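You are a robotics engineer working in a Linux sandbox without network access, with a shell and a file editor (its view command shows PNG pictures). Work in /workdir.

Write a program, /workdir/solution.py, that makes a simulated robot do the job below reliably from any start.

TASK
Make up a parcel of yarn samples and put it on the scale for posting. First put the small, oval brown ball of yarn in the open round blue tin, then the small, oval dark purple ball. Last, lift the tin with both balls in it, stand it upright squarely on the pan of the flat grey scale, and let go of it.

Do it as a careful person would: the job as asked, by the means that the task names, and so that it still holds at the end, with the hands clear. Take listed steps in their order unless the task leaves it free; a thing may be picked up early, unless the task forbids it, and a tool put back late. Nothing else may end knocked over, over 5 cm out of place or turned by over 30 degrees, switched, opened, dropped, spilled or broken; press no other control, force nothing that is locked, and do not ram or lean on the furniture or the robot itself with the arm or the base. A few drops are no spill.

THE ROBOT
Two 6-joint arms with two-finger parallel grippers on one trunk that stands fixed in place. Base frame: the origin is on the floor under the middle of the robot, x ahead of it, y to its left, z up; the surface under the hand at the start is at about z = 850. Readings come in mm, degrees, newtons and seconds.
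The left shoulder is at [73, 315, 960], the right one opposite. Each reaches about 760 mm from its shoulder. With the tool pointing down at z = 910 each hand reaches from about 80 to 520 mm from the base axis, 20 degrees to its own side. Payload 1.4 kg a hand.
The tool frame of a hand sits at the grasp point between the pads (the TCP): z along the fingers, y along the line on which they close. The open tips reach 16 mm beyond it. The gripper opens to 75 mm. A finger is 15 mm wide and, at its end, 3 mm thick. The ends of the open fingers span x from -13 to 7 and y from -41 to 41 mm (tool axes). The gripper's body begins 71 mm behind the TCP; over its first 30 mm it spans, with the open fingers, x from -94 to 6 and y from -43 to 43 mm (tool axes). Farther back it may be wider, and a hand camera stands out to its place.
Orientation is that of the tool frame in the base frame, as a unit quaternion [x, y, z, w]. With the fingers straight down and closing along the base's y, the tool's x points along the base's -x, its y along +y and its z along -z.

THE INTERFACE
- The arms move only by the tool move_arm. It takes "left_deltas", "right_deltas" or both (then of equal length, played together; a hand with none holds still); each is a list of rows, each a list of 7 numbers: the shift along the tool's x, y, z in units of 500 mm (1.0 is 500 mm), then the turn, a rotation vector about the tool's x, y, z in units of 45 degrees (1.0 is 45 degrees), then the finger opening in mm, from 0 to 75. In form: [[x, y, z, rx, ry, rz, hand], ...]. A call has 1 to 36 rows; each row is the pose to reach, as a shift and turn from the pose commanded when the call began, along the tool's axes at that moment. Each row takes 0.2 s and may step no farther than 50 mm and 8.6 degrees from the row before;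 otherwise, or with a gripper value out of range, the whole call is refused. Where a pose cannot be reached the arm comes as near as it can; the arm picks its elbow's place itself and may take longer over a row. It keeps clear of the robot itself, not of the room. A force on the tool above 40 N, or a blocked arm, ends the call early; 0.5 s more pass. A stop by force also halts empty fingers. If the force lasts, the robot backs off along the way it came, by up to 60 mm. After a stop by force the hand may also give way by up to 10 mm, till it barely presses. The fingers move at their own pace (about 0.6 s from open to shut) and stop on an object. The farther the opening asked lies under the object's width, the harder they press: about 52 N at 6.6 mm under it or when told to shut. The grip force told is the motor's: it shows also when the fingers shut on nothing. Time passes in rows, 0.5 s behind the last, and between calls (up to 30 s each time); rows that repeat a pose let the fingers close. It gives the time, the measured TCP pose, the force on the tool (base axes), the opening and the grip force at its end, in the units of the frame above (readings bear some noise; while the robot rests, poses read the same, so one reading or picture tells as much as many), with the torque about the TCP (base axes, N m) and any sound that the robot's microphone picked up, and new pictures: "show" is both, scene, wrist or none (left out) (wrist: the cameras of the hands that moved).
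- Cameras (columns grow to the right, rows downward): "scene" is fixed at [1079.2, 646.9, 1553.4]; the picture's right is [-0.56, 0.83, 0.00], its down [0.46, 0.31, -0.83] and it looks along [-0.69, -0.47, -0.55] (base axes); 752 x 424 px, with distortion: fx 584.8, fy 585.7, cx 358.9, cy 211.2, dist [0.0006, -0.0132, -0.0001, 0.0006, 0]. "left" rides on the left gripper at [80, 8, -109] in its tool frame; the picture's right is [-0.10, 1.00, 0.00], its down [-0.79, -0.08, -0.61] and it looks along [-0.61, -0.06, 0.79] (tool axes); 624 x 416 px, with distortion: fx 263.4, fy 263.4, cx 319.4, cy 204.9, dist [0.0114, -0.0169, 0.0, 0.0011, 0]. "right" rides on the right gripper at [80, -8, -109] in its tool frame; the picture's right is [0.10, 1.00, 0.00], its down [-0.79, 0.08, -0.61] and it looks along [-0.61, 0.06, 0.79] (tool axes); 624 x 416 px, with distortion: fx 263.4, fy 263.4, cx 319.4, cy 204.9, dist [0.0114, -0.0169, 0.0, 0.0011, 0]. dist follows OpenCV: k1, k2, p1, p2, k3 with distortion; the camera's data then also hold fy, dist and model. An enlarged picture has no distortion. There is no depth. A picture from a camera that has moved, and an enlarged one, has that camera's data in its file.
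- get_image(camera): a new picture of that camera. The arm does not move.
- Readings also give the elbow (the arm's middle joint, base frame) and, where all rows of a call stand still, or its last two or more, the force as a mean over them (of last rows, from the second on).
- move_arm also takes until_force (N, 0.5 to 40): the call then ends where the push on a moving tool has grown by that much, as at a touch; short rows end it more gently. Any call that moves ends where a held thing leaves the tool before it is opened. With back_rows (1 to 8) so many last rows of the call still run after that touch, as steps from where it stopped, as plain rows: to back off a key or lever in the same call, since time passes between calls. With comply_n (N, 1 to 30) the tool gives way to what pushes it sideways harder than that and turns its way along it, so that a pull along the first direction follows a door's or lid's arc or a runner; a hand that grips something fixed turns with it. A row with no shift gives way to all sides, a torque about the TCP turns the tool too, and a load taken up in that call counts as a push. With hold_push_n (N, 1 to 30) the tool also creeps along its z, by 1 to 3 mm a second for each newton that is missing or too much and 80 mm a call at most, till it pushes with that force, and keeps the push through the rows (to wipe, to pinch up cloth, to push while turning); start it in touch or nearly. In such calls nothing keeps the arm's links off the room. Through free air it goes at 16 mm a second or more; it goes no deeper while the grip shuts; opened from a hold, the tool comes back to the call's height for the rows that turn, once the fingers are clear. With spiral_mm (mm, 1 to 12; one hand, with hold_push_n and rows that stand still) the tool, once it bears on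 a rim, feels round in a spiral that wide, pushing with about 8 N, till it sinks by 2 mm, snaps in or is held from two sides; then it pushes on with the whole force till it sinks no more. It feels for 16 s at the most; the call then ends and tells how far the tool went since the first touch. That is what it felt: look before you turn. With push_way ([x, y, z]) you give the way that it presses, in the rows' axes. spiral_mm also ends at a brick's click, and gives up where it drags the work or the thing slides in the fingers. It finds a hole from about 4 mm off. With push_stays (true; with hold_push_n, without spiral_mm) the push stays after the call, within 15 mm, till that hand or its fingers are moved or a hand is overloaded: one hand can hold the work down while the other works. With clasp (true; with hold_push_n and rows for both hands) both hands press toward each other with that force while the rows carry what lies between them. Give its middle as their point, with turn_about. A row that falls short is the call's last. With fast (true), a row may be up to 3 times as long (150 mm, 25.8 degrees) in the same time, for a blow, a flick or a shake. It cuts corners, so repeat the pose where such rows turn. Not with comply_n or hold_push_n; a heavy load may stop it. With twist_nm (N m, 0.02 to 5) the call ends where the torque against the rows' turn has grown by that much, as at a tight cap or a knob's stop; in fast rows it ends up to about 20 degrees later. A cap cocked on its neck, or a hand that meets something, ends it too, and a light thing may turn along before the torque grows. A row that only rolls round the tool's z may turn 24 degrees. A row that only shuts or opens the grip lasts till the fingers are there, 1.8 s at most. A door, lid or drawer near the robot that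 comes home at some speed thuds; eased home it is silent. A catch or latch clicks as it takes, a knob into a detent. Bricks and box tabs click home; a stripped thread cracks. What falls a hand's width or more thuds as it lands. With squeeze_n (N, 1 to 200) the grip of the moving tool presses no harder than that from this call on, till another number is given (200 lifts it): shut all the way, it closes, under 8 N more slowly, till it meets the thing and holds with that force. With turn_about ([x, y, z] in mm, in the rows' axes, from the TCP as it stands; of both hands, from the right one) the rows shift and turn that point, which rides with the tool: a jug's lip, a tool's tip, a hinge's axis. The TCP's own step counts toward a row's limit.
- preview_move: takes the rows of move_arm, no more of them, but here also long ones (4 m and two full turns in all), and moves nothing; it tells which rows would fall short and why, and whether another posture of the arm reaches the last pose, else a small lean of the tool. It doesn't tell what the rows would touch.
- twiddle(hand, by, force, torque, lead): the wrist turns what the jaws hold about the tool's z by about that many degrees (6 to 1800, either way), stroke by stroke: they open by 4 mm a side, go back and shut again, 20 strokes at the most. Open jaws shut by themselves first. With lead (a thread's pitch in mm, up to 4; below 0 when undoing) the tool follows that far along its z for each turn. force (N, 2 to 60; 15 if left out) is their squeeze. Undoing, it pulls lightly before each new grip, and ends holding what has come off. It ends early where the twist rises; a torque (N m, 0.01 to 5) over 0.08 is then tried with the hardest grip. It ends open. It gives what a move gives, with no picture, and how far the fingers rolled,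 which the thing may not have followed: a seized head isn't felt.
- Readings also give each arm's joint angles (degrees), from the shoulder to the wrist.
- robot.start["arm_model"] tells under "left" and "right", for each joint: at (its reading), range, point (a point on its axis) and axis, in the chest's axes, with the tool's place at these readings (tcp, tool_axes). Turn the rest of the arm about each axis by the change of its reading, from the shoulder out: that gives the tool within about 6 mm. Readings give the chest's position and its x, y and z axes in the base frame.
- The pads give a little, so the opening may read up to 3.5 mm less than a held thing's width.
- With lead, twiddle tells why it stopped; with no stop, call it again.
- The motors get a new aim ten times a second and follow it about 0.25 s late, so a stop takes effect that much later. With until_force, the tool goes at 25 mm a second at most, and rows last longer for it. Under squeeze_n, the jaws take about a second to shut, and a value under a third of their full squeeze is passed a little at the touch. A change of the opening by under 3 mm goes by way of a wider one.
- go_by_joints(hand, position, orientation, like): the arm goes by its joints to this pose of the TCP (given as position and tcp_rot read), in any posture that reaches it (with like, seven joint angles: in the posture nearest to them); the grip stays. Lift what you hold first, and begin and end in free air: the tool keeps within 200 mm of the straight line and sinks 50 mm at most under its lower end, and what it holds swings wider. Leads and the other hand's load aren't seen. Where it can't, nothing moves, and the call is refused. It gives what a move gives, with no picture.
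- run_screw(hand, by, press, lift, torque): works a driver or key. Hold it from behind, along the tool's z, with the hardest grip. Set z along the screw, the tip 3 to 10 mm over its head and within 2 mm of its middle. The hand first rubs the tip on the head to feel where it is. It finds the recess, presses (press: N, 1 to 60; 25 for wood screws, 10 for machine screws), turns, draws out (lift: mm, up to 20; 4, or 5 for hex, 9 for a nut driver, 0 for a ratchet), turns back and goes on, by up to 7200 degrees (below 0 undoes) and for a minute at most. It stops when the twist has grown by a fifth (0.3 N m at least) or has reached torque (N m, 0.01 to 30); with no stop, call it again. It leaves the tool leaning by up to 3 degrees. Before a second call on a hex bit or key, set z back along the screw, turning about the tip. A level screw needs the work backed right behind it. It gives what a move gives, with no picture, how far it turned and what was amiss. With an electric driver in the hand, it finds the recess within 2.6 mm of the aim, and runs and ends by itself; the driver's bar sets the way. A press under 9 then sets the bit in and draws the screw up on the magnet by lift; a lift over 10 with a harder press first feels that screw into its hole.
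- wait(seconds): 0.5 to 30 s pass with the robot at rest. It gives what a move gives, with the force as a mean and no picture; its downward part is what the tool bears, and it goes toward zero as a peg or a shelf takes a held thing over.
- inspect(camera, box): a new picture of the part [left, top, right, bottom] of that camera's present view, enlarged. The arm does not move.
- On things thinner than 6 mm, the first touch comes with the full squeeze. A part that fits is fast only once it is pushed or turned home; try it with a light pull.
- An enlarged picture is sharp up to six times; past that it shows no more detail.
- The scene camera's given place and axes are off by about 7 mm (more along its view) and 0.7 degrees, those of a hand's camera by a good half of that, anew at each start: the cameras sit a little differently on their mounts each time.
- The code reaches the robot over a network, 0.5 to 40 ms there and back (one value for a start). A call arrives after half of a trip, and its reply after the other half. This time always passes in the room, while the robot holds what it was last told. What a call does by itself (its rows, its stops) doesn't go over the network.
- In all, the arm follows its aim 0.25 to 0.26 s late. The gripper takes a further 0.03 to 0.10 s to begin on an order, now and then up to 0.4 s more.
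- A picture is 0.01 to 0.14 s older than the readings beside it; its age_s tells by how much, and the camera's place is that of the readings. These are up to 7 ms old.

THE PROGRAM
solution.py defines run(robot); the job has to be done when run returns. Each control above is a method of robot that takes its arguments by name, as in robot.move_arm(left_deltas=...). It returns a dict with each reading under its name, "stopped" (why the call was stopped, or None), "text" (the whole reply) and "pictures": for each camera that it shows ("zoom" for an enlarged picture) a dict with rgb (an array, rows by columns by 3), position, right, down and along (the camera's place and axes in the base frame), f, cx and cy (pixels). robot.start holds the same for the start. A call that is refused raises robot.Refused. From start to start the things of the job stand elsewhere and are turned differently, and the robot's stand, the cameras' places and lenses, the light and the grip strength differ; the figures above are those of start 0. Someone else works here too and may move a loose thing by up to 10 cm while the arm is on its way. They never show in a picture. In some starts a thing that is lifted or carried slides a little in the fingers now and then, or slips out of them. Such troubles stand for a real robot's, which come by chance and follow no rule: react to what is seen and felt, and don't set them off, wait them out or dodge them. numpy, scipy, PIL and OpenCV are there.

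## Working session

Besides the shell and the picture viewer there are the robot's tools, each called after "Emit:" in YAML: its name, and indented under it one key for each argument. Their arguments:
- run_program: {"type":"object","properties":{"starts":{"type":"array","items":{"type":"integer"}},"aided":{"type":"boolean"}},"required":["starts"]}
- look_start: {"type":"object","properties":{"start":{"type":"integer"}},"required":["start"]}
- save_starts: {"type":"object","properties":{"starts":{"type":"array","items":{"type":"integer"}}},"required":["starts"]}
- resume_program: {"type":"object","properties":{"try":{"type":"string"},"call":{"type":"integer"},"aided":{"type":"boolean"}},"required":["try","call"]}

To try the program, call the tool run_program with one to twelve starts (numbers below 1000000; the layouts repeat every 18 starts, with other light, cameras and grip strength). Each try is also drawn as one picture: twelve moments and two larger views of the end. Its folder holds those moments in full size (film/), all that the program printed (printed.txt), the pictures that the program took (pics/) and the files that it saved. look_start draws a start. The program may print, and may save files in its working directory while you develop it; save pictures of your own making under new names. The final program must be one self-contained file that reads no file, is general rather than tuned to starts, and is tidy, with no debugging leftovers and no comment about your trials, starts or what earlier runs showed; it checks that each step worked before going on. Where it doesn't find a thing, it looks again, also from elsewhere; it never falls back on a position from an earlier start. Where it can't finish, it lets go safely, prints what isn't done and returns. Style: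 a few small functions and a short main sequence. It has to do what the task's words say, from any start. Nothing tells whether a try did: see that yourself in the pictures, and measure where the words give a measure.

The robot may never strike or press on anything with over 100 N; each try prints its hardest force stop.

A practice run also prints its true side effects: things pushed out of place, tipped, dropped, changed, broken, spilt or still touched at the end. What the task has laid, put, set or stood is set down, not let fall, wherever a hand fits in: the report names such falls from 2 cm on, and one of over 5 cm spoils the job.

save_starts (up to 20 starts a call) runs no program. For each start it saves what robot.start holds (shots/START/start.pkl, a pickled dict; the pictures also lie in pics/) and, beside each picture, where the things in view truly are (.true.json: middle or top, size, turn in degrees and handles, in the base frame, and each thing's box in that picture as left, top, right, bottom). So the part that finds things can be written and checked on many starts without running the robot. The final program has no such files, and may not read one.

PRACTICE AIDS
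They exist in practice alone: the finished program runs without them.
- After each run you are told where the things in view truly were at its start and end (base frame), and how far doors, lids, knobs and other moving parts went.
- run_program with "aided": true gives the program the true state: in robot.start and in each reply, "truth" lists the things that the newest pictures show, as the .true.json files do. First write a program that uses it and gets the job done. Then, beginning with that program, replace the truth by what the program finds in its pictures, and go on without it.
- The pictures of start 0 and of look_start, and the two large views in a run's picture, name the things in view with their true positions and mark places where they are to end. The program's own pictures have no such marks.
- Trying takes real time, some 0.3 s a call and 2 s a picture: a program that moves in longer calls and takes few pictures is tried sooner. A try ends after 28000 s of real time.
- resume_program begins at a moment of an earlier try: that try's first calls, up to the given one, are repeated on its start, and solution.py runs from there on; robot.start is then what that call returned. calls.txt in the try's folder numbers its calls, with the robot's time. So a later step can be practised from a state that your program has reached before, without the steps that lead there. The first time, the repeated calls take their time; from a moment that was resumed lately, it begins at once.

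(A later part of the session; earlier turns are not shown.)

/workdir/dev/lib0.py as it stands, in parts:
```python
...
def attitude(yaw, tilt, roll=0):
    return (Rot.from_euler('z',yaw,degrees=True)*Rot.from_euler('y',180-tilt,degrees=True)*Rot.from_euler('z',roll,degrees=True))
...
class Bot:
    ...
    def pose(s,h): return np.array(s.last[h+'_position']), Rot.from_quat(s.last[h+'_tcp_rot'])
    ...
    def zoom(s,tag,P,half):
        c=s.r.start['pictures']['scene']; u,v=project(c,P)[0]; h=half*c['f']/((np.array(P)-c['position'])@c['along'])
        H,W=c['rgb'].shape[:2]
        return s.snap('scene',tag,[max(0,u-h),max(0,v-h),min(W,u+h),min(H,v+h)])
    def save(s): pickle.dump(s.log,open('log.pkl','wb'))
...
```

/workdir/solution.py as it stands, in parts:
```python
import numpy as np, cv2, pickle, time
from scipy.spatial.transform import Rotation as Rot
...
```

Emit:
run_program:
  starts: [2]
  aided: true

```text
start 2: the program ran to its end; ended at 9 s after 18 calls; force stops 0; side effects: none; picture: runs/002_start2/film.png
truly, at the start (base frame, mm): walnut yarn ball middle [485.0, 200.0, 869.0], turned -90.0 degrees; sample tin middle [468.0, -29.0, 895.0], turned 96.0 degrees; damson yarn ball middle [603.0, 200.0, 869.0], turned -90.0 degrees; yarn scale pan top [558.0, -250.0, 868.0], turned -90.0 degrees; yarn scale tare button middle [454.0, -305.0, 869.0], slid to -0.0 (shut 0.0, open 2.0); yarn scale middle [540.0, -250.0, 859.0], turned -90.0 degrees; lint roller middle [702.0, -449.0, 876.0], turned 0.0 degrees; navy yarn ball middle [706.0, 126.0, 873.0], turned -173.0 degrees; lint roller drum middle [758.0, -449.0, 876.0], turned to -0.0 degrees (shut 0.0, open 360.0); rust yarn cop middle [635.0, 625.0, 876.0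], turned 83.0 degrees; maroon yarn cop middle [799.0, 427.0, 873.0], turned -6.0 degrees
truly, at the end (base frame, mm): walnut yarn ball middle [485.0, 200.0, 869.0], turned -90.0 degrees; sample tin middle [468.0, -29.0, 895.0], turned 96.0 degrees; damson yarn ball middle [603.0, 200.0, 869.0], turned -90.0 degrees; yarn scale pan top [558.0, -250.0, 868.0], turned -90.0 degrees; yarn scale tare button middle [454.0, -305.0, 869.0], slid to -0.0 (shut 0.0, open 2.0); navy yarn ball middle [706.0, 126.0, 873.0], turned -173.0 degrees; yarn scale middle [540.0, -250.0, 859.0], turned -90.0 degrees; silver marl yarn cop middle [838.0, 140.0, 914.0], turned 83.0 degrees; denim heather yarn cop middle [805.0, 85.0, 875.0], turned -70.0 degrees; shaggy cream yarn cop middle [845.0, 198.0, 885.0], turned 74.0 degrees; cornflower blue yarn cop middle [879.0, 275.0, 869.0], turned -87.0 degrees; lint roller middle [702.0, -449.0, 876.0], turned 0.0 degrees; maroon yarn cop middle [799.0, 427.0, 873.0], turned -6.0 degrees; black and white yarn ball middle [901.0, 62.0, 880.0], turned 111.0 degrees; red marl yarn cop middle [942.0, 316.0, 914.0], turned -112.0 degrees; charcoal marl yarn cop middle [906.0, 40.0, 925.0], turned 80.0 degrees
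truly, parts that move: yarn scale tare button slides from 0 (shut) to 2 (open) mm: -0 at the start, -0 to -0 on the way, -0 at the end; lint roller drum turns from 0 (shut) to 360 (open) degrees: -0 at the start, -0 to -0 on the way, -0 at the end
[{'name': 'walnut yarn ball', 'centre': [485.0, 200.0, 869.0], 'size': [40.0, 40.0, 90.0], 'yaw': -90.0, 'tilt': 90, 'foot_top_z': [845.0, 894.0]}, {'name': 'sample tin', 'centre': [468.0, -29.0, 895.0], 'size': [166.0, 166.0, 90.0], 'yaw': 96.0, 'tilt': 0, 'foot_top_z': [850.0, 940.0]}, {'name': 'damson yarn ball', 'centre': [603.0, 200.0, 869.0], 'size': [40.0, 40.0, 67.0], 'yaw': -90.0, 'tilt': 90, 'foot_top_z': [845.0, 894.0]}, {'name': 'yarn scale pan', 'top': [558.0, -250.0, 868.0], 'size': [146.0, 140.0], 'yaw': -90.0}, {'name': 'yarn scale tare button', 'centre': [454.0, -305.0, 869.0]
dict_keys(['stopped', 'text', '3.57 times; it has an f, cx and cy of its own', 'truth', 'pictures'])
3.57 times; it has an f, cx and cy of its own
{'position': array([ 752.7, -644.6, 1558.8]), 'right': array([0.9011, 0.4337, 0.    ]), 'down': array([ 0.2961, -0.6151, -0.7308]), 'along': array([-0.3169,  0.6584, -0.6826]), 'f': 1655.1, 'cx': 107.8, 'cy': 328.6, 'age_s': 0.041, 'rgb': (421, 752, 3)}
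left hand would fall short: row 2 (row 2: joint 4 at its end (1 is at the shoulder); short by 238.0 mm and 0.0 degrees; no clear posture reaches the last pose from here)
left -> [399. 303. 965.] err [-0.6  0.1 -5.7] [0.  0.7 0. ] F [0.0, 0.8, -2.8] w 75.2 None
left -> [ 425.  200. 1000.] err [-2.3 22.4 -1.7] [-0.2 -2.3 -0.2] F [-9.4, 2.5, -4.3] w 75.2 None
taken
left -> [455. 200. 950.] err [-5.2  0.5 -2.7] [0.1 1.6 0.4] F [4.6, -0.5, 1.4] w 75.2 None
left -> [485. 200. 920.] err [-0.4 -0.3 -3.1] [-0.1  0.6  0.1] F [4.8, -1.8, 0.4] w 75.2 None
left -> [603. 200. 950.] err [-3.3 -3.6  8.1] [ 0.1 -1.  -0.5] F [-5.1, 0.5, -0.5] w 75.2 None
left -> [603. 200. 960.] err [1.5 0.4 0.4] [ 0.2 -0.2  0.2] F [-6.0, 0.4, -0.9] w 0.2 None
```

```bash
cd /workdir; ls -R runs/002_start2 | head -70; cat runs/002_start2/calls.txt | cut -c1-200; cat > dev/tile.py <<'E'
import sys, cv2, numpy as np
out=sys.argv[1]; cols=int(sys.argv[2]); sc=float(sys.argv[3])
ims=[]
for f in sys.argv[4:]:
    im=cv2.imread(f); im=cv2.resize(im,None,fx=sc,fy=sc,interpolation=cv2.INTER_AREA)
    cv2.putText(im,'/'.join(f.split('/')[-3::2]),(5,15),0,0.5,(0,255,255),1); ims.append(im)
while len(ims)%cols: ims.append(np.zeros_like(ims[0]))
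H=max(i.shape[0] for i in ims); W=max(i.shape[1] for i in ims)
ims=[cv2.copyMakeBorder(i,0,H-i.shape[0],0,W-i.shape[1],0) for i in ims]
cv2.imwrite(out,np.vstack([np.hstack(ims[i:i+cols]) for i in range(0,len(ims),cols)]))
E
python3 dev/tile.py dev/a.png 2 1 runs/002_start2/pics/*zoom*.png; python3 dev/tile.py dev/b.png 2 1 runs/002_start2/pics/*left*.png
```

```text
runs/002_start2:
calls.txt
film
film.png
log.pkl
pics
printed.txt
solution.py

runs/002_start2/film:
00_0s.png
01_0s.png
02_0s.png
03_6s.png
04_6s.png
05_6s.png
06_6s.png
07_6s.png
08_6s.png
09_9s.png
10_9s.png
11_9s.png

runs/002_start2/pics:
000_left.json
000_left.png
000_right.json
000_right.png
000_scene.json
000_scene.png
001_zoom.json
001_zoom.png
002_zoom.json
002_zoom.png
003_zoom.json
003_zoom.png
007_left.json
007_left.png
009_left.json
009_left.png
012_left.json
012_left.png
013_zoom.json
013_zoom.png
015_left.json
015_left.png
016_zoom.json
016_zoom.png
018_left.json
018_left.png
019_zoom.json
019_zoom.png
1 0.1 s inspect
2 0.2 s inspect
3 0.3 s inspect
4 0.3 s preview_move
5 1.7 s move_arm
6 3.2 s move_arm
7 3.3 s get_image
8 4.7 s move_arm
9 4.7 s get_image
10 6.0 s move_arm
11 6.1 s get_image
12 6.2 s inspect
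13 7.9 s move_arm
14 7.9 s get_image
15 8.0 s inspect
16 9.4 s move_arm
17 9.4 s get_image
18 9.5 s inspect
```

View /workdir/dev/a.png

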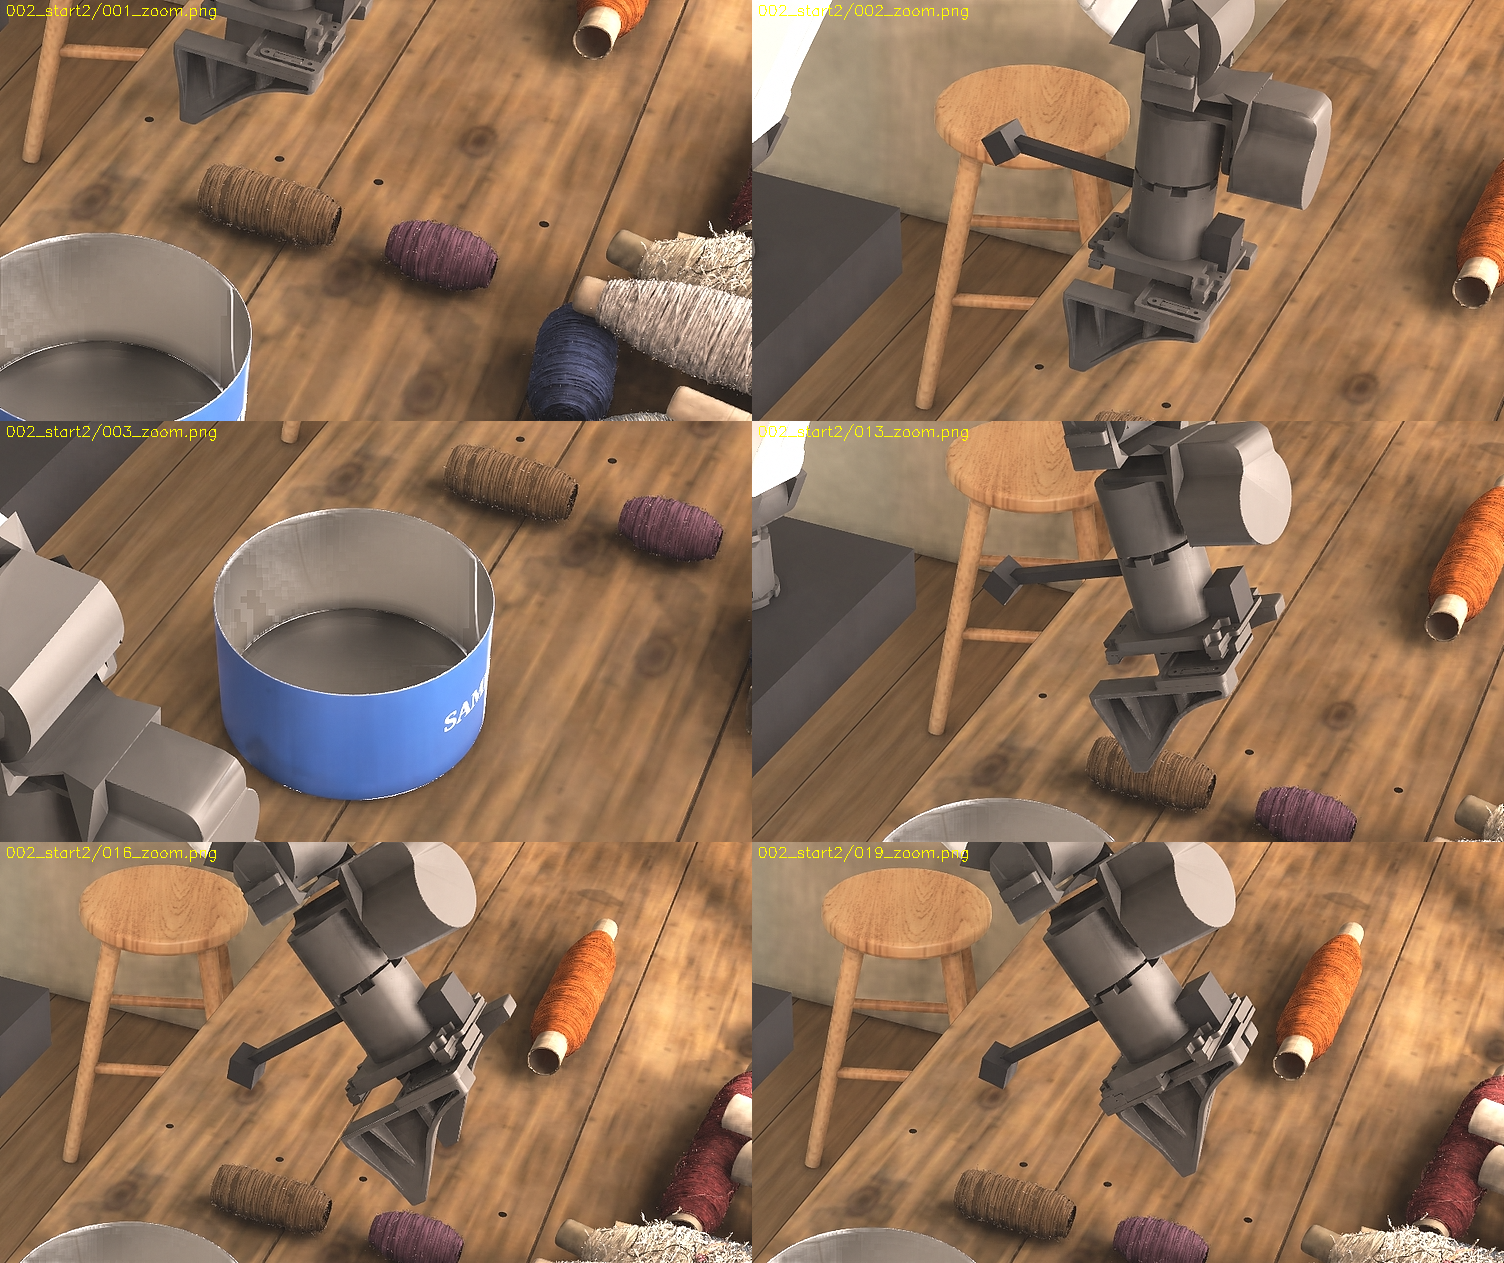

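View /workdir/dev/b.png

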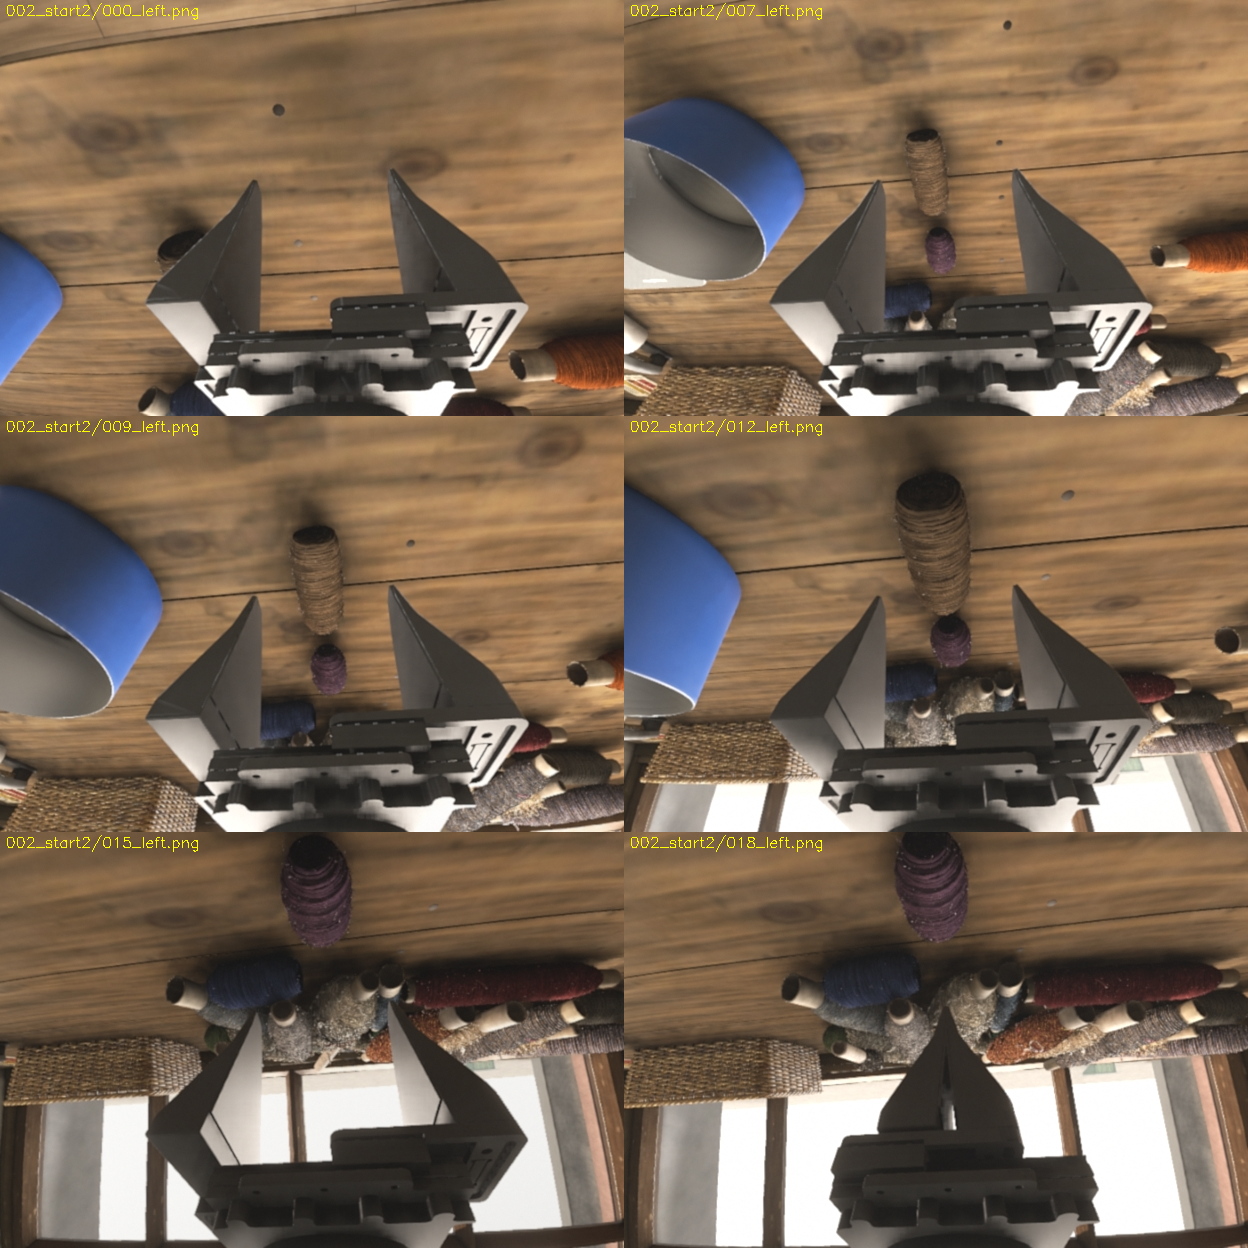

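```bash
cd /workdir; python3 -c "
import pickle
L=pickle.load(open('runs/002_start2/log.pkl','rb'))
for tag,r,last in L:
    if tag in 'abcde':
        print(tag,last['t'],last['left_position'],last['left_joint angles'],r['pictures']['left']['position'])
print(L[3][2]['text'])
print(L[3][1]['truth'][:2]); print(L[0][1]['truth'][:2])
"
cat > dev/kin.py <<'E'
import numpy as np, pickle
from scipy.spatial.transform import Rotation as Rot
from scipy.optimize import least_squares
def fk(m,q):
    p=np.array(m['tcp']); R=np.array(m['tool_axes']).T
    for i in reversed(range(7)):
        T=Rot.from_rotvec(np.array(m['axis'][i])*np.radians(q[i]-m['at'][i])).as_matrix()
        p=T@(p-m['point'][i])+m['point'][i]; R=T@R
    return p+[0,0,960],Rot.from_matrix(R)
def ik(m,p,R,q0=None):
    idx=[0,1,3,4,5,6]
    q0=np.array(m['at'] if q0 is None else q0,float)
    def res(x):
        q=np.zeros(7); q[idx]=x; a,B=fk(m,q)
        return np.r_[a-p,(B*R.inv()).as_rotvec()*200]
    rg=np.array(m['range'])[idx]; rg[2,0]=14
    s=least_squares(res,np.clip(q0[idx],rg[:,0]+1,rg[:,1]-1),bounds=(rg[:,0],rg[:,1]))
    q=np.zeros(7); q[idx]=s.x
    return q,np.linalg.norm(s.fun)
E
python3 -c "
import sys; sys.path.insert(0,'dev')
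from kin import *; from lib0 import attitude
m=pickle.load(open('shots/2/start.pkl','rb'))['arm_model']['left']
for p,t in [([399,303,965],0),([425,200,1000],0),([455,200,950],10),([485,200,920],25),([603,200,950],45),([703,200,872],45),([703,200,920],45),([703,200,872],50),([703,200,930],50),([585,200,872],25),([585,200,930],25)]:
    q,e=ik(m,np.array(p),attitude(0,t)); print(p,t,q.round(1),round(e,1))
"
```

```text
a 3.2 [422.7, 222.4, 998.3] [10.9, 31.5, 0.0, 59.6, 86.6, 90.2, 10.7] [ 338.   231.  1103.8]
b 4.7 [449.8, 200.5, 947.3] [13.7, 31.7, 0.0, 70.5, 69.7, 92.1, 13.8] [ 354.7  207.8 1043.4]
c 6.0 [484.6, 199.7, 916.9] [14.2, 24.8, 0.0, 89.3, 42.2, 95.7, 13.1] [366.7 207.4 982.9]
d 7.9 [599.7, 196.4, 958.1] [12.9, 31.7, 0.0, 78.2, 24.8, 98.9, 8.7] [465.5 205.4 976.1]
e 9.4 [604.5, 200.4, 960.4] [12.3, 33.3, 0.0, 74.8, 27.4, 98.9, 8.7] [470.5 208.2 980.3]
t: 3.2
left_position: [422.7, 222.4, 998.3]
left_tcp_rot: [0.002, 1.0, -0.002, 0.02]
left_wrist_force: [-9.4, 2.5, -4.3]
left_moment: [-0.03, -0.2, -0.05]
left_gripper_width: 75.2
left_gripper_force: 0.1
left_joint angles: [10.9, 31.5, 0.0, 59.6, 86.6, 90.2, 10.7]
left_elbow: [212.8, 270.5, 1184.7]
left hand out of reach, approached as far as the arm can: row 4 (row 4: joint 4 at its end (1 is at the shoulder); short by 25.0 mm and 0.0 degrees)
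right_position: [398.1, -300.7, 884.5]
right_tcp_rot: [0.0, 1.0, 0.004, 0.003]
right_wrist_force: [-0.9, 0.0, 0.1]
right_moment: [-0.02, -0.01, 0.03]
right_gripper_width: 74.9
right_gripper_force: 0.1
right_joint angles: [-0.3, 26.8, 0.0, 93.3, 59.7, 89.5, -0.3]
right_elbow: [199.9, -301.5, 1197.8]
left joints allow a turn about the tool's z of: [130.0, -110.0]
chest position: [0.0, 0.3, 960.0]
chest axes: [[1.0, 0.0, 0.0], [0.0, 1.0, 0.0], [0.0, 0.0, 1.0]]
[{'name': 'walnut yarn ball', 'centre': [485.0, 200.0, 869.0], 'size': [40.0, 40.0, 90.0], 'yaw': -90.0, 'tilt': 90, 'foot_top_z': [845.0, 894.0]}, {'name': 'sample tin', 'centre': [468.0, -29.0, 895.0], 'size': [166.0, 166.0, 90.0], 'yaw': 96.0, 'tilt': 0, 'foot_top_z': [850.0, 940.0]}]
[{'name': 'walnut yarn ball', 'centre': [485.0, 200.0, 869.0], 'size': [40.0, 40.0, 90.0], 'yaw': -90.0, 'tilt': 90, 'foot_top_z': [845.0, 894.0]}, {'name': 'sample tin', 'centre': [468.0, -29.0, 895.0], 'size': [166.0, 166.0, 90.0], 'yaw': 96.0, 'tilt': 0, 'foot_top_z': [850.0, 940.0]}]
[399, 303, 965] 0 [-0.5 24.8  0.  77.6 77.5 90.  -0.5] 0.0
[425, 200, 1000] 0 [13.7 33.7  0.  56.7 88.  89.9 13.7] 7.0
[455, 200, 950] 10 [13.7 31.2  0.  70.6 68.5 92.4 13.5] 0.0
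[485, 200, 920] 25 [14.2 24.2  0.  89.6 41.9 96.  12.9] 0.0
[603, 200, 950] 45 [12.4 33.3  0.  77.  25.3 98.7  8.8] 0.0
[703, 200, 872] 45 [10.2 66.1  0.  36.2 33.2 97.2  7.2] 0.0
[703, 200, 920] 45 [10.2 71.8  0.  14.  49.2 97.2  7.2] 2.0
[703, 200, 872] 50 [10.4 59.2  0.  52.4 18.9 98.   6.7] 0.0
[703, 200, 930] 50 [10.4 58.6  0.  40.4 31.5 98.   6.7] 0.0
[585, 200, 872] 25 [11.4 50.1  0.  58.4 46.9 94.8 10.4] 0.0
[585, 200, 930] 25 [11.4 50.9  0.  43.8 60.8 94.8 10.4] 0.0
```

```bash
cd /workdir; cat > dev/aided1.py <<'E'
BASE={'left':np.array([60,300,0.]),'right':np.array([60,-300,0.])}
UP=np.array([0,0,1.])
def att(yaw,tilt,lean=0):
    return Rot.from_euler('ZXY',[yaw,lean,180-tilt],degrees=True)
def heading(h,p):
    d=np.array(p)-BASE[h]; return np.degrees(np.arctan2(d[1],d[0]))
def unit(a): return np.array([np.cos(np.radians(a)),np.sin(np.radians(a)),0])
class B2(Bot):
    known={}
    def rows(s,h,poses):
        p0,R0=s.pose(h)
        return [[*(R0.inv().apply(p-p0)/500),*((R0.inv()*R).as_rotvec(degrees=True)/45),s.grip[h]] for p,R in poses]
    def reach(s,h,poses):
        t=s.r.preview_move(**{h+'_deltas':s.rows(h,poses)})['text']
        return 'short' not in t
    def go(s,h,p,R,grip=None,step=25,settle=0,**kw):
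        p=np.array(p,float)
        if grip is not None: s.grip[h]=grip
        for i in range(1+settle):
            p0,R0=s.pose(h); w=(R0.inv()*R).as_rotvec()
            if i and np.linalg.norm(p-p0)<2.5: break
            n=int(min(35,max(1,np.ceil(np.linalg.norm(p-p0)/step*1.5),np.ceil(np.degrees(np.linalg.norm(w))/5))))
            k=(1-np.cos(np.pi*np.r_[1:n+1,n]/n))/2
            s.last=s.r.move_arm(**{h+'_deltas':s.rows(h,[(p0+(p-p0)*a,R0*Rot.from_rotvec(w*a)) for a in k])},**kw)
            p1,R1=s.pose(h)
            print(f"{s.last['t']:.1f}",h,'->',np.round(p),'err',np.round(p1-p,1),np.round((R1*R.inv()).as_rotvec(degrees=True),1),'F',s.last[h+'_wrist_force'],'w',s.last[h+'_gripper_width'],s.last[h+'_gripper_force'],s.last['stopped'] or '', [l for l in s.last['text'].split('\n') if 'reach' in l or 'sound' in l or 'heard' in l] or '')
            if s.last['stopped']: return False
        return True
    def hand(s,h,g):
        s.grip[h]=g
        s.last=s.r.move_arm(**{h+'_deltas':[[0]*6+[g]]*2})
        print('grip',s.last[h+'_gripper_width'],s.last[h+'_gripper_force'],s.last['stopped'],s.last[h+'_position'])
    def snap(s,cam,tag,box=None):
        r=super().snap(cam,tag,box)
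        for x in r.get('truth',[]):
            c=np.array(x.get('centre',x.get('top'))); o=s.known.get(x['name'])
            if x['name'] in ('walnut yarn ball','damson yarn ball','sample tin','yarn scale') and o is not None and np.abs(c-o[0]).max()>2: print('   TRUTH',tag,x['name'],o[0],'->',c,x.get('yaw'),x.get('tilt'))
            s.known[x['name']]=(c,x.get('yaw'),x.get('tilt'))
        return r
def pick(b,name):
    for attempt in range(4):
        b.snap('scene','find '+name)
        c,yaw,_=b.known[name]
        b.zoom('zoom '+name,c,140)
        yaw=(yaw+90-heading('left',c)+90)%180-90+heading('left',c)
        g=np.r_[c[:2],874]
        for tilt in range(25,51,5):
            R=att(yaw,tilt); z=R.apply(UP)
            if b.reach('left',[(g-70*z,R),(g+12*unit(heading('left',c)),R)]): break
        print(name,c,yaw,tilt)
        p,_=b.pose('left')
        b.go('left',g-70*z+UP*10,R,75)
        b.snap('left','pre '+name); b.snap('left','prez '+name,[170,20,470,220])
        if np.linalg.norm(b.known[name][0]-c)>5: continue
        b.go('left',g,R,step=15,settle=1)
        b.snap('left','at '+name)
        b.hand('left',0)
        b.go('left',g-50*z+UP*10,R)
        b.snap('left','held '+name)
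        if b.last['left_gripper_width']>20: return tilt
        b.hand('left',75)
def put(b,name,side,ptilt):
    for attempt in range(3):
        b.snap('scene','tin')
        c=b.known['sample tin'][0]; hd=heading('left',c); u=unit(hd); v=unit(hd+90)
        p,R=b.pose('left')
        if p[2]<980:
            q=p-unit(heading('left',p))*max(0,np.linalg.norm((p-BASE['left'])[:2])-500)
            if not b.go('left',np.r_[q[:2],990],att(heading('left',q),30)): return False
        if not b.go('left',np.r_[(c-90*u)[:2],995],att(hd,25)): return False
        b.snap('left','tinlook')
        if np.linalg.norm(b.known['sample tin'][0]-c)<5: break
    off,lean=(30,15) if side>0 else (-18,-8)
    low=np.r_[(c+off*v+5*u)[:2],882]; top=np.r_[(c+off*v*.6-15*u)[:2],985]
    for tilt in range(20,51,5):
        R=att(hd,tilt,lean)
        if b.reach('left',[(top+10*u,R),(low+10*u,R)]): break
    print('put tilt',tilt)
    if not b.go('left',top,R,settle=1): return False
    b.snap('left','over tin')
    if np.linalg.norm(b.known['sample tin'][0]-c)>5: return put(b,name,side,ptilt)
    if not b.go('left',low,R,step=15,settle=1): return False
    b.snap('left','in tin'); b.zoom('in tin',c+UP*40,130)
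    b.hand('left',52)
    b.go('left',top+UP*5,R,step=15)
    b.snap('left','out of tin')
    b.go('left',np.r_[(c-90*u)[:2],1000],att(hd,25),75)
    b.snap('left','after'); b.zoom('after',c,130)
    return True
def park(b,h):
    p,R=b.pose(h)
    if p[2]<950: b.go(h,p+UP*60,R)
    s=1 if h=='left' else -1
    b.go(h,BASE[h]+unit(20*s)*250+UP*1000,att(20*s,10),75)
def tin(b):
    for attempt in range(4):
        b.snap('scene','tin2')
        c=b.known['sample tin'][0]; hd=heading('right',c)+15
        g=np.r_[(c+unit(hd-90)*81)[:2],918]
        for tilt in range(25,51,5):
            R=att(hd,tilt); z=R.apply(UP)
            if b.reach('right',[(g-70*z,R),(g+12*unit(hd)+UP*45,R)]): break
        print('tin tilt',tilt)
        b.go('right',np.r_[(g-80*unit(hd))[:2],990],att(hd,25),60)
        b.snap('right','tin pre0')
        b.go('right',g-55*z,R,settle=1)
        b.snap('right','tin pre')
        if np.linalg.norm(b.known['sample tin'][0]-c)>5: continue
        b.go('right',g,R,step=15,settle=1)
        b.hand('right',0)
        b.snap('right','tin gripped'); b.zoom('tin gripped',c+UP*30,130)
        if not b.go('right',g+UP*45,R,step=12,settle=1): b.hand('right',60); b.go('right',g-70*z,R); continue
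        b.snap('right','tin lifted'); b.zoom('tin lifted',c+UP*60,130)
        pan=b.known['yarn scale pan'][0]; hd2=heading('right',pan)+15
        R2=att(hd2,tilt); g2=np.r_[(pan+unit(hd2-90)*81)[:2],918+45]
        print('reach',b.reach('right',[(g2,R2)]))
        if not b.go('right',g2,R2,step=18,settle=1): b.hand('right',60); b.go('right',b.pose('right')[0]-70*z,R); continue
        b.snap('right','tin over'); b.zoom('tin over',pan+UP*40,170)
        d=b.known['yarn scale pan'][0]-b.known['sample tin'][0]; print('off',d,b.known['sample tin'])
        g2=b.pose('right')[0]+d+UP*(45-4)
        b.go('right',g2,R2,step=8)
        b.zoom('tin down',pan+UP*40,170)
        b.hand('right',40)
        b.go('right',g2-70*R2.apply(UP),R2,step=15)
        park(b,'right')
        b.zoom('end',pan+UP*40,170)
        return
def run(robot):
    b=B2(robot)
    try:
        park(b,'left'); park(b,'right')
        b.snap('scene','parked')
        b.zoom('scale',b.known['yarn scale'][0],170)
        for name,side in (('walnut yarn ball',1),('damson yarn ball',-1)):
            for k in range(3):
                t=pick(b,name)
                if put(b,name,side,t): break
                b.hand('left',75); park(b,'left')
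        park(b,'left')
        tin(b)
    finally:
        b.save()
E
cat dev/lib0.py dev/aided1.py > solution.py
```

```text
(no output)
```

Emit:
run_program:
  starts: [2]
  aided: true

```text
start 2: the program ran to its end; ended at 101 s after 94 calls; force stops 0; side effects: none; picture: runs/003_start2/film.png
truly, at the start (base frame, mm): walnut yarn ball middle [485.0, 200.0, 869.0], turned -90.0 degrees; sample tin middle [468.0, -29.0, 895.0], turned 96.0 degrees; damson yarn ball middle [603.0, 200.0, 869.0], turned -90.0 degrees; yarn scale pan top [558.0, -250.0, 868.0], turned -90.0 degrees; yarn scale tare button middle [454.0, -305.0, 869.0], slid to -0.0 (shut 0.0, open 2.0); yarn scale middle [540.0, -250.0, 859.0], turned -90.0 degrees; lint roller middle [702.0, -449.0, 876.0], turned 0.0 degrees; navy yarn ball middle [706.0, 126.0, 873.0], turned -173.0 degrees; lint roller drum middle [758.0, -449.0, 876.0], turned to -0.0 degrees (shut 0.0, open 360.0); rust yarn cop middle [635.0, 625.0, 876.0], turned 83.0 degrees; maroon yarn cop middle [799.0, 427.0, 873.0], turned -6.0 degrees
truly, at the end (base frame, mm): walnut yarn ball middle [609.0, -230.0, 891.0], turned -159.0 degrees; sample tin middle [564.0, -247.0, 913.0], turned 69.0 degrees; damson yarn ball middle [554.0, -252.0, 891.0], turned -155.0 degrees; yarn scale pan top [558.0, -250.0, 868.0], turned -90.0 degrees; yarn scale tare button middle [454.0, -305.0, 869.0], slid to -0.0 (shut 0.0, open 2.0); wad of wool waste middle [395.0, -605.0, 857.0], turned 10.0 degrees; yarn scale middle [540.0, -250.0, 859.0], turned -90.0 degrees; wad of wool waste middle [450.0, -635.0, 857.0], turned -40.0 degrees; wad of wool waste middle [510.0, -615.0, 857.0], turned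 -90.0 degrees; lint roller middle [702.0, -449.0, 876.0], turned 0.0 degrees; rust yarn cop middle [635.0, 625.0, 876.0], turned 83.0 degrees
truly, parts that move: yarn scale tare button slides from 0 (shut) to 2 (open) mm: -0 at the start, -0 to -0 on the way, -0 at the end; lint roller drum turns from 0 (shut) to 360 (open) degrees: -0 at the start, -0 to -0 on the way, -0 at the end; stapler arm turns from 0 (shut) to 9 (open) degrees: -0 at the start, -0 to -0 on the way, -0 at the end
. -141.  990.] err [-1.7 -1.9  3.5] [-0.1 -0.5 -0.7] F [-2.6, -1.7, -0.9] w 59.8 0.2  
77.5 right -> [515. -98. 968.] err [0.4 2.4 1.9] [ 0.7 -0.4  0.8] F [-9.8, -4.5, -2.9] w 59.8 0.1  
78.5 right -> [515. -98. 968.] err [0.2 0.9 0.4] [-0.3  0.2  0.1] F [6.1, 1.8, 2.9] w 59.8 0.0  
80.5 right -> [530. -80. 918.] err [-0.8 -0.8 -0.6] [-0.1  0.1 -0.1] F [3.3, 1.4, 2.1] w 59.8 0.1  
grip 4.0 54.5 None [529.8, -82.1, 917.0]
   TRUTH tin gripped walnut yarn ball [500.   8. 873.] -> [503.   6. 876.] -131.0 92
   TRUTH tin gripped sample tin [469. -27. 895.] -> [471. -31. 898.] 97.0 2
   TRUTH tin gripped damson yarn ball [464. -35. 874.] -> [464. -40. 876.] -118.0 92
83.9 right -> [530. -80. 963.] err [ -1.2  -4.7 -16. ] [-2.2  1.4 -0.2] F [-7.7, -3.7, -6.3] w 4.0 54.9  
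85.4 right -> [530. -80. 963.] err [  0.3  -3.5 -13. ] [-1.5  1.2 -0.4] F [13.8, 5.7, -1.3] w 4.0 55.1  
   TRUTH tin lifted walnut yarn ball [503.   6. 876.] -> [503.   3. 905.] -132.0 92
   TRUTH tin lifted sample tin [471. -31. 898.] -> [471. -33. 929.] 96.0 3
   TRUTH tin lifted damson yarn ball [464. -40. 876.] -> [464. -42. 908.] -116.0 93
reach True
90.5 right -> [ 587. -326.  963.] err [-3.6  3.4 -0.7] [ 1.1 -0.1  0.3] F [-4.2, 0.9, -4.3] w 4.0 54.5  
91.4 right -> [ 587. -326.  963.] err [-0.7  0.5 -1.5] [ 0.7  0.6 -0.1] F [-11.9, 2.4, -7.9] w 4.0 55.5  
   TRUTH tin over walnut yarn ball [503.   3. 905.] -> [ 602. -229.  919.] -160.0 94
   TRUTH tin over sample tin [471. -33. 929.] -> [ 557. -246.  941.] 69.0 4
   TRUTH tin over damson yarn ball [464. -42. 908.] -> [ 546. -250.  920.] -140.0 94
off [  0.  -4. -75.] (array([ 558., -246.,  943.]), 69.0, 4)
93.7 right -> [ 586. -329.  928.] err [3.7 2.1 9.1] [ 0.3 -1.3 -0.3] F [8.0, -0.3, 2.4] w 4.0 55.3  
   TRUTH tin down walnut yarn ball [ 603. -229.  921.] -> [ 609. -230.  896.] -160.0 93
   TRUTH tin down sample tin [ 558. -246.  943.] -> [ 564. -248.  917.] 69.0 3
   TRUTH tin down damson yarn ball [ 547. -251.  921.] -> [ 554. -252.  895.] -145.0 93
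grip 39.9 0.0 None [591.8, -324.0, 937.4]
97.0 right -> [ 558. -340.  991.] err [ 0.7  2.8 -2.7] [ 0.8 -0.2 -0.3] F [0.2, 0.6, -1.5] w 39.9 0.1  
101.2 right -> [ 295. -386. 1000.] err [ 1.3 -2.4  3.8] [-0.3 -0.7  0.6] F [3.0, 0.2, 1.1] w 74.7 0.0  
   TRUTH end walnut yarn ball [ 609. -230.  896.] -> [ 609. -230.  891.] -159.0 90
   TRUTH end sample tin [ 564. -248.  917.] -> [ 564. -247.  913.] 69.0 0
   TRUTH end damson yarn ball [ 554. -252.  895.] -> [ 554. -252.  891.] -155.0 90
```

```bash
cd /workdir; head -60 runs/003_start2/printed.txt
```

```text
1.8 left -> [399. 303. 945.] err [-1.2  0.  -6.2] [0.  0.8 0. ] F [0.2, 0.9, -2.8] w 75.2 0.0  
4.3 left -> [ 295.  386. 1000.] err [3.1 1.8 4.5] [ 0.1 -0.7 -0.1] F [3.2, 1.0, 2.3] w 75.2 0.1  
5.8 right -> [ 398. -301.  944.] err [-1.6  0.3 -5.8] [-0.  1.  0.] F [-0.3, -0.1, -2.2] w 74.9 0.0  
8.4 right -> [ 295. -386. 1000.] err [ 3.4 -1.1  3.9] [-0.2 -1.  -0. ] F [3.9, -0.8, 1.7] w 74.9 0.1  
walnut yarn ball [485. 200. 869.] 1.7763568394002505e-15 25
12.7 left -> [455. 200. 947.] err [-4.7 -1.2  1.3] [-0.5  0.2  0.1] F [-3.6, 2.2, -1.5] w 75.2 0.1  
15.3 left -> [485. 200. 874.] err [ 3.  -1.2  4.9] [ 0.1 -0.7  0.2] F [-2.5, 0.1, 1.5] w 75.2 0.1  
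16.2 left -> [485. 200. 874.] err [2.  0.8 1.1] [ 0.2 -0.5 -0.1] F [0.2, 0.0, 1.9] w 75.2 0.1  
grip 23.2 52.4 None [486.6, 200.7, 874.1]
19.7 left -> [464. 200. 929.] err [ -2.5   2.7 -11.9] [ 0.4  1.8 -0.4] F [0.1, 0.2, -2.0] w 23.2 52.1  
   TRUTH held walnut yarn ball walnut yarn ball [485. 200. 869.] -> [460. 207. 912.] -91.0 92
21.6 left -> [461. 203. 990.] err [-1.  -3.3 -1.3] [-0.1 -0.2  0.4] F [-0.5, -0.8, -2.8] w 23.2 52.4  
24.5 left -> [398.  27. 995.] err [-0.7  3.9  8.4] [-0.4 -1.2  0.3] F [-4.7, 5.9, -3.1] w 23.2 52.2  
   TRUTH tinlook walnut yarn ball [460. 207. 912.] -> [399.  40. 997.] -129.0 89
put tilt 25
26.4 left -> [468.  -6. 985.] err [ 0.8 -0.9  1.7] [-0.7  0.1 -0.2] F [-2.0, 1.8, -0.3] w 23.2 52.3  
   TRUTH over tin walnut yarn ball [399.  40. 997.] -> [471.   2. 980.] -130.0 90
29.4 left -> [491.  -9. 882.] err [-1.6 -2.1  3.9] [ 0.1 -0.3 -0.5] F [4.1, -3.8, 1.3] w 23.2 51.7  
30.3 left -> [491.  -9. 882.] err [-0.1 -0.1 -1.6] [ 0.5  0.2 -0.2] F [0.0, -1.9, 1.3] w 23.2 52.5  
   TRUTH in tin walnut yarn ball [471.   2. 980.] -> [492.  -1. 874.] -131.0 91
grip 51.9 0.0 None [494.3, -6.0, 884.6]
34.5 left -> [468.  -6. 990.] err [  0.1   1.8 -16.3] [ 0.5  1.3 -0.2] F [-0.8, 0.1, -1.9] w 51.9 0.2  
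   TRUTH out of tin walnut yarn ball [492.  -1. 874.] -> [496.   4. 873.] -131.0 90
36.4 left -> [ 398.   27. 1000.] err [-0.5 -3.4  3.6] [ 0.2 -0.1 -0.1] F [3.7, -3.9, 2.7] w 74.8 0.1  
damson yarn ball [603. 200. 869.] -5.329070518200751e-15 25
40.6 left -> [573. 200. 947.] err [-0.9 -1.7  5.7] [-1.2 -0.8 -0.5] F [-6.5, 1.2, -2.8] w 74.8 0.0  
43.3 left -> [603. 200. 874.] err [-3.1  2.5  0.7] [-0.1  0.3  0.4] F [-4.4, 0.7, 0.7] w 74.8 0.1  
44.2 left -> [603. 200. 874.] err [ 2.3  0.5 -0.7] [-0.2 -0.1  0.4] F [-8.4, 1.7, -1.8] w 74.8 0.0  
grip 21.9 54.7 None [605.9, 200.8, 873.0]
47.4 left -> [582. 200. 929.] err [  1.1   1.4 -10.5] [0.2 0.7 0. ] F [4.5, -1.9, -0.1] w 21.9 54.6  
   TRUTH held damson yarn ball damson yarn ball [603. 200. 869.] -> [581. 205. 915.] -86.0 91
49.2 left -> [551. 207. 990.] err [-0.1 -3.1 -1. ] [0.1 0.4 0.2] F [6.5, -1.2, 1.0] w 21.9 55.0  
52.8 left -> [399.  29. 995.] err [-1.4  3.7  0.8] [ 0.4 -0.  -0.4] F [-1.7, 2.0, -2.2] w 21.9 55.4  
   TRUTH tinlook damson yarn ball [581. 205. 915.] -> [398.  43. 992.] -127.0 91
put tilt 25
54.6 left -> [451. -26. 985.] err [-0.2 -2.   7.5] [-0.2 -1.7 -0.3] F [-7.3, 4.8, -3.6] w 21.9 55.0  
55.6 left -> [451. -26. 985.] err [-0.  -0.6  0.1] [-0.1  0.5  0. ] F [-6.5, 3.8, -3.1] w 21.9 54.9  
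   TRUTH over tin damson yarn ball [398.  43. 992.] -> [451. -19. 981.] -123.0 91
58.6 left -> [462. -44. 882.] err [-0.5  2.8  5.2] [-0.4  0.4 -0. ] F [-1.9, 1.4, 0.4] w 21.9 55.2  
59.5 left -> [462. -44. 882.] err [ 0.1 -0.9  0.6] [-0.2 -0.3 -0.1] F [0.8, 1.1, 1.7] w 21.9 55.0  
   TRUTH in tin damson yarn ball [451. -19. 981.] -> [464. -34. 879.] -128.0 90
grip 52.0 0.1 None [462.2, -45.2, 881.2]
64.0 left -> [451. -26. 990.] err [-2.1 -1.9 -9.5] [0.7 0.5 0.3] F [-3.8, 2.3, -4.4] w 52.0 0.1  
   TRUTH out of tin walnut yarn ball [496.   4. 873.] -> [500.   8. 873.] -132.0 90
   TRUTH out of tin damson yarn ball [464. -34. 879.] -> [464. -35. 874.] -128.0 90
65.8 left -> [ 399.   29. 1000.] err [ 0.9 -0.3  0.1] [-0.2  1.   0.3] F [5.1, -3.7, 3.3] w 74.6 0.0  
71.2 left -> [ 295.  386. 1000.] err [2.3 1.3 1.2] [ 0.1 -1.2 -0.5] F [0.3, -0.7, 1.1] w 74.6 0.0  
tin tilt 25
75.9 right -> [ 477. -141.  990.] err [-1.7 -1.9  3.5] [-0.1 -0.5 -0.7] F [-2.6, -1.7, -0.9] w 59.8 0.2  
77.5 right -> [515. -98. 968.] err [0.4 2.4 1.9] [ 0.7 -0.4  0.8] F [-9.8, -4.5, -2.9] w 59.8 0.1  
78.5 right -> [515. -98. 968.] err [0.2 0.9 0.4] [-0.3  0.2  0.1] F [6.1, 1.8, 2.9] w 59.8 0.0  
80.5 right -> [530. -80. 918.] err [-0.8 -0.8 -0.6] [-0.1  0.1 -0.1] F [3.3, 1.4, 2.1] w 59.8 0.1  
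grip 4.0 54.5 None [529.8, -82.1, 917.0]
   TRUTH tin gripped walnut yarn ball [500.   8. 873.] -> [503.   6. 876.] -131.0 92
   TRUTH tin gripped sample tin [469. -27. 895.] -> [471. -31. 898.] 97.0 2
   TRUTH tin gripped damson yarn ball [464. -35. 874.] -> [464. -40. 876.] -118.0 92
83.9 right -> [530. -80. 963.] err [ -1.2  -4.7 -16. ] [-2.2  1.4 -0.2] F [-7.7, -3.7, -6.3] w 4.0 54.9  
85.4 right -> [530. -80. 963.] err [  0.3  -3.5 -13. ] [-1.5  1.2 -0.4] F [13.8, 5.7, -1.3] w 4.0 55.1  
   TRUTH tin lifted walnut yarn ball [503.   6. 876.] -> [503.   3. 905.] -132.0 92
   TRUTH tin lifted sample tin [471. -31. 898.] -> [471. -33. 929.] 96.0 3
```

View /workdir/runs/003_start2/film.png

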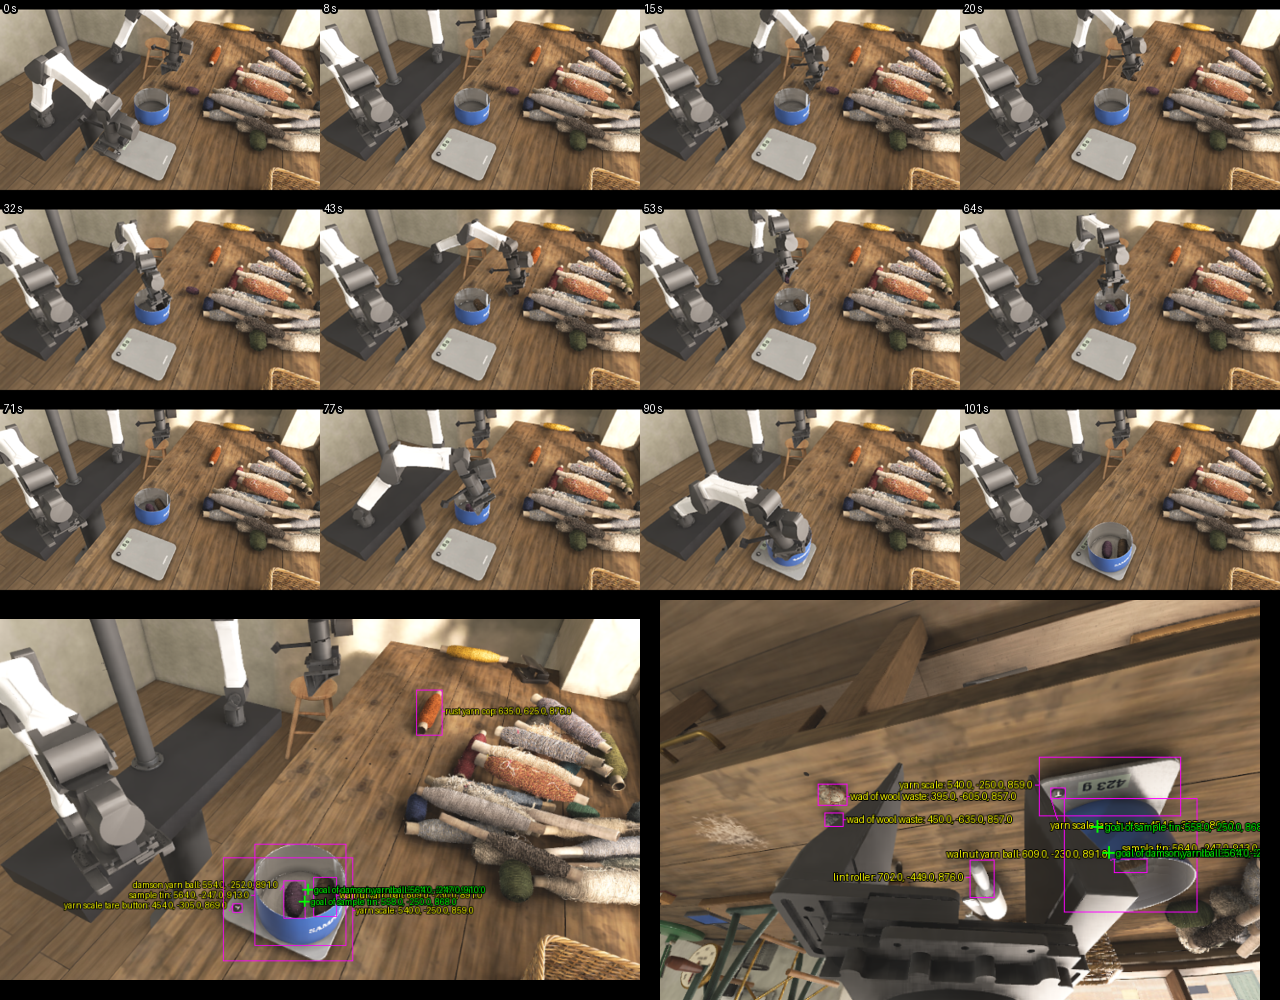

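```bash
cd /workdir; cat > dev/show.py <<'E'
import sys, pickle, cv2, numpy as np, re
# usage: show.py out cols scale tagregex run...
out,cols,sc,pat=sys.argv[1],int(sys.argv[2]),float(sys.argv[3]),sys.argv[4]
ims=[]
for run in sys.argv[5:]:
    for i,(tag,r,last) in enumerate(pickle.load(open(run+'/log.pkl','rb'))):
        for k,p in r['pictures'].items():
            if re.search(pat,k+':'+tag):
                im=cv2.resize(np.ascontiguousarray(p['rgb'][:,:,::-1]),None,fx=sc,fy=sc,interpolation=cv2.INTER_AREA)
                cv2.putText(im,f"{run.split('/')[-1]} {i} {tag}",(5,15),0,0.45,(0,255,255),1); ims.append(im)
while len(ims)%cols: ims.append(np.zeros_like(ims[0]))
H=max(i.shape[0] for i in ims); W=max(i.shape[1] for i in ims)
ims=[cv2.copyMakeBorder(i,0,H-i.shape[0],0,W-i.shape[1],0) for i in ims]
cv2.imwrite(out,np.vstack([np.hstack(ims[i:i+cols]) for i in range(0,len(ims),cols)]))
E
python3 dev/show.py dev/a.png 4 0.6 '^(left|right)' runs/003_start2; sed -i 's/^import numpy as np, cv2, pickle, time/import numpy as np, cv2, pickle, time, builtins\n_LOG=open("full.txt","w")\ndef print(*a):\n    builtins.print(*a,file=_LOG,flush=True)/' solution.py
```

```text
(no output)
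```

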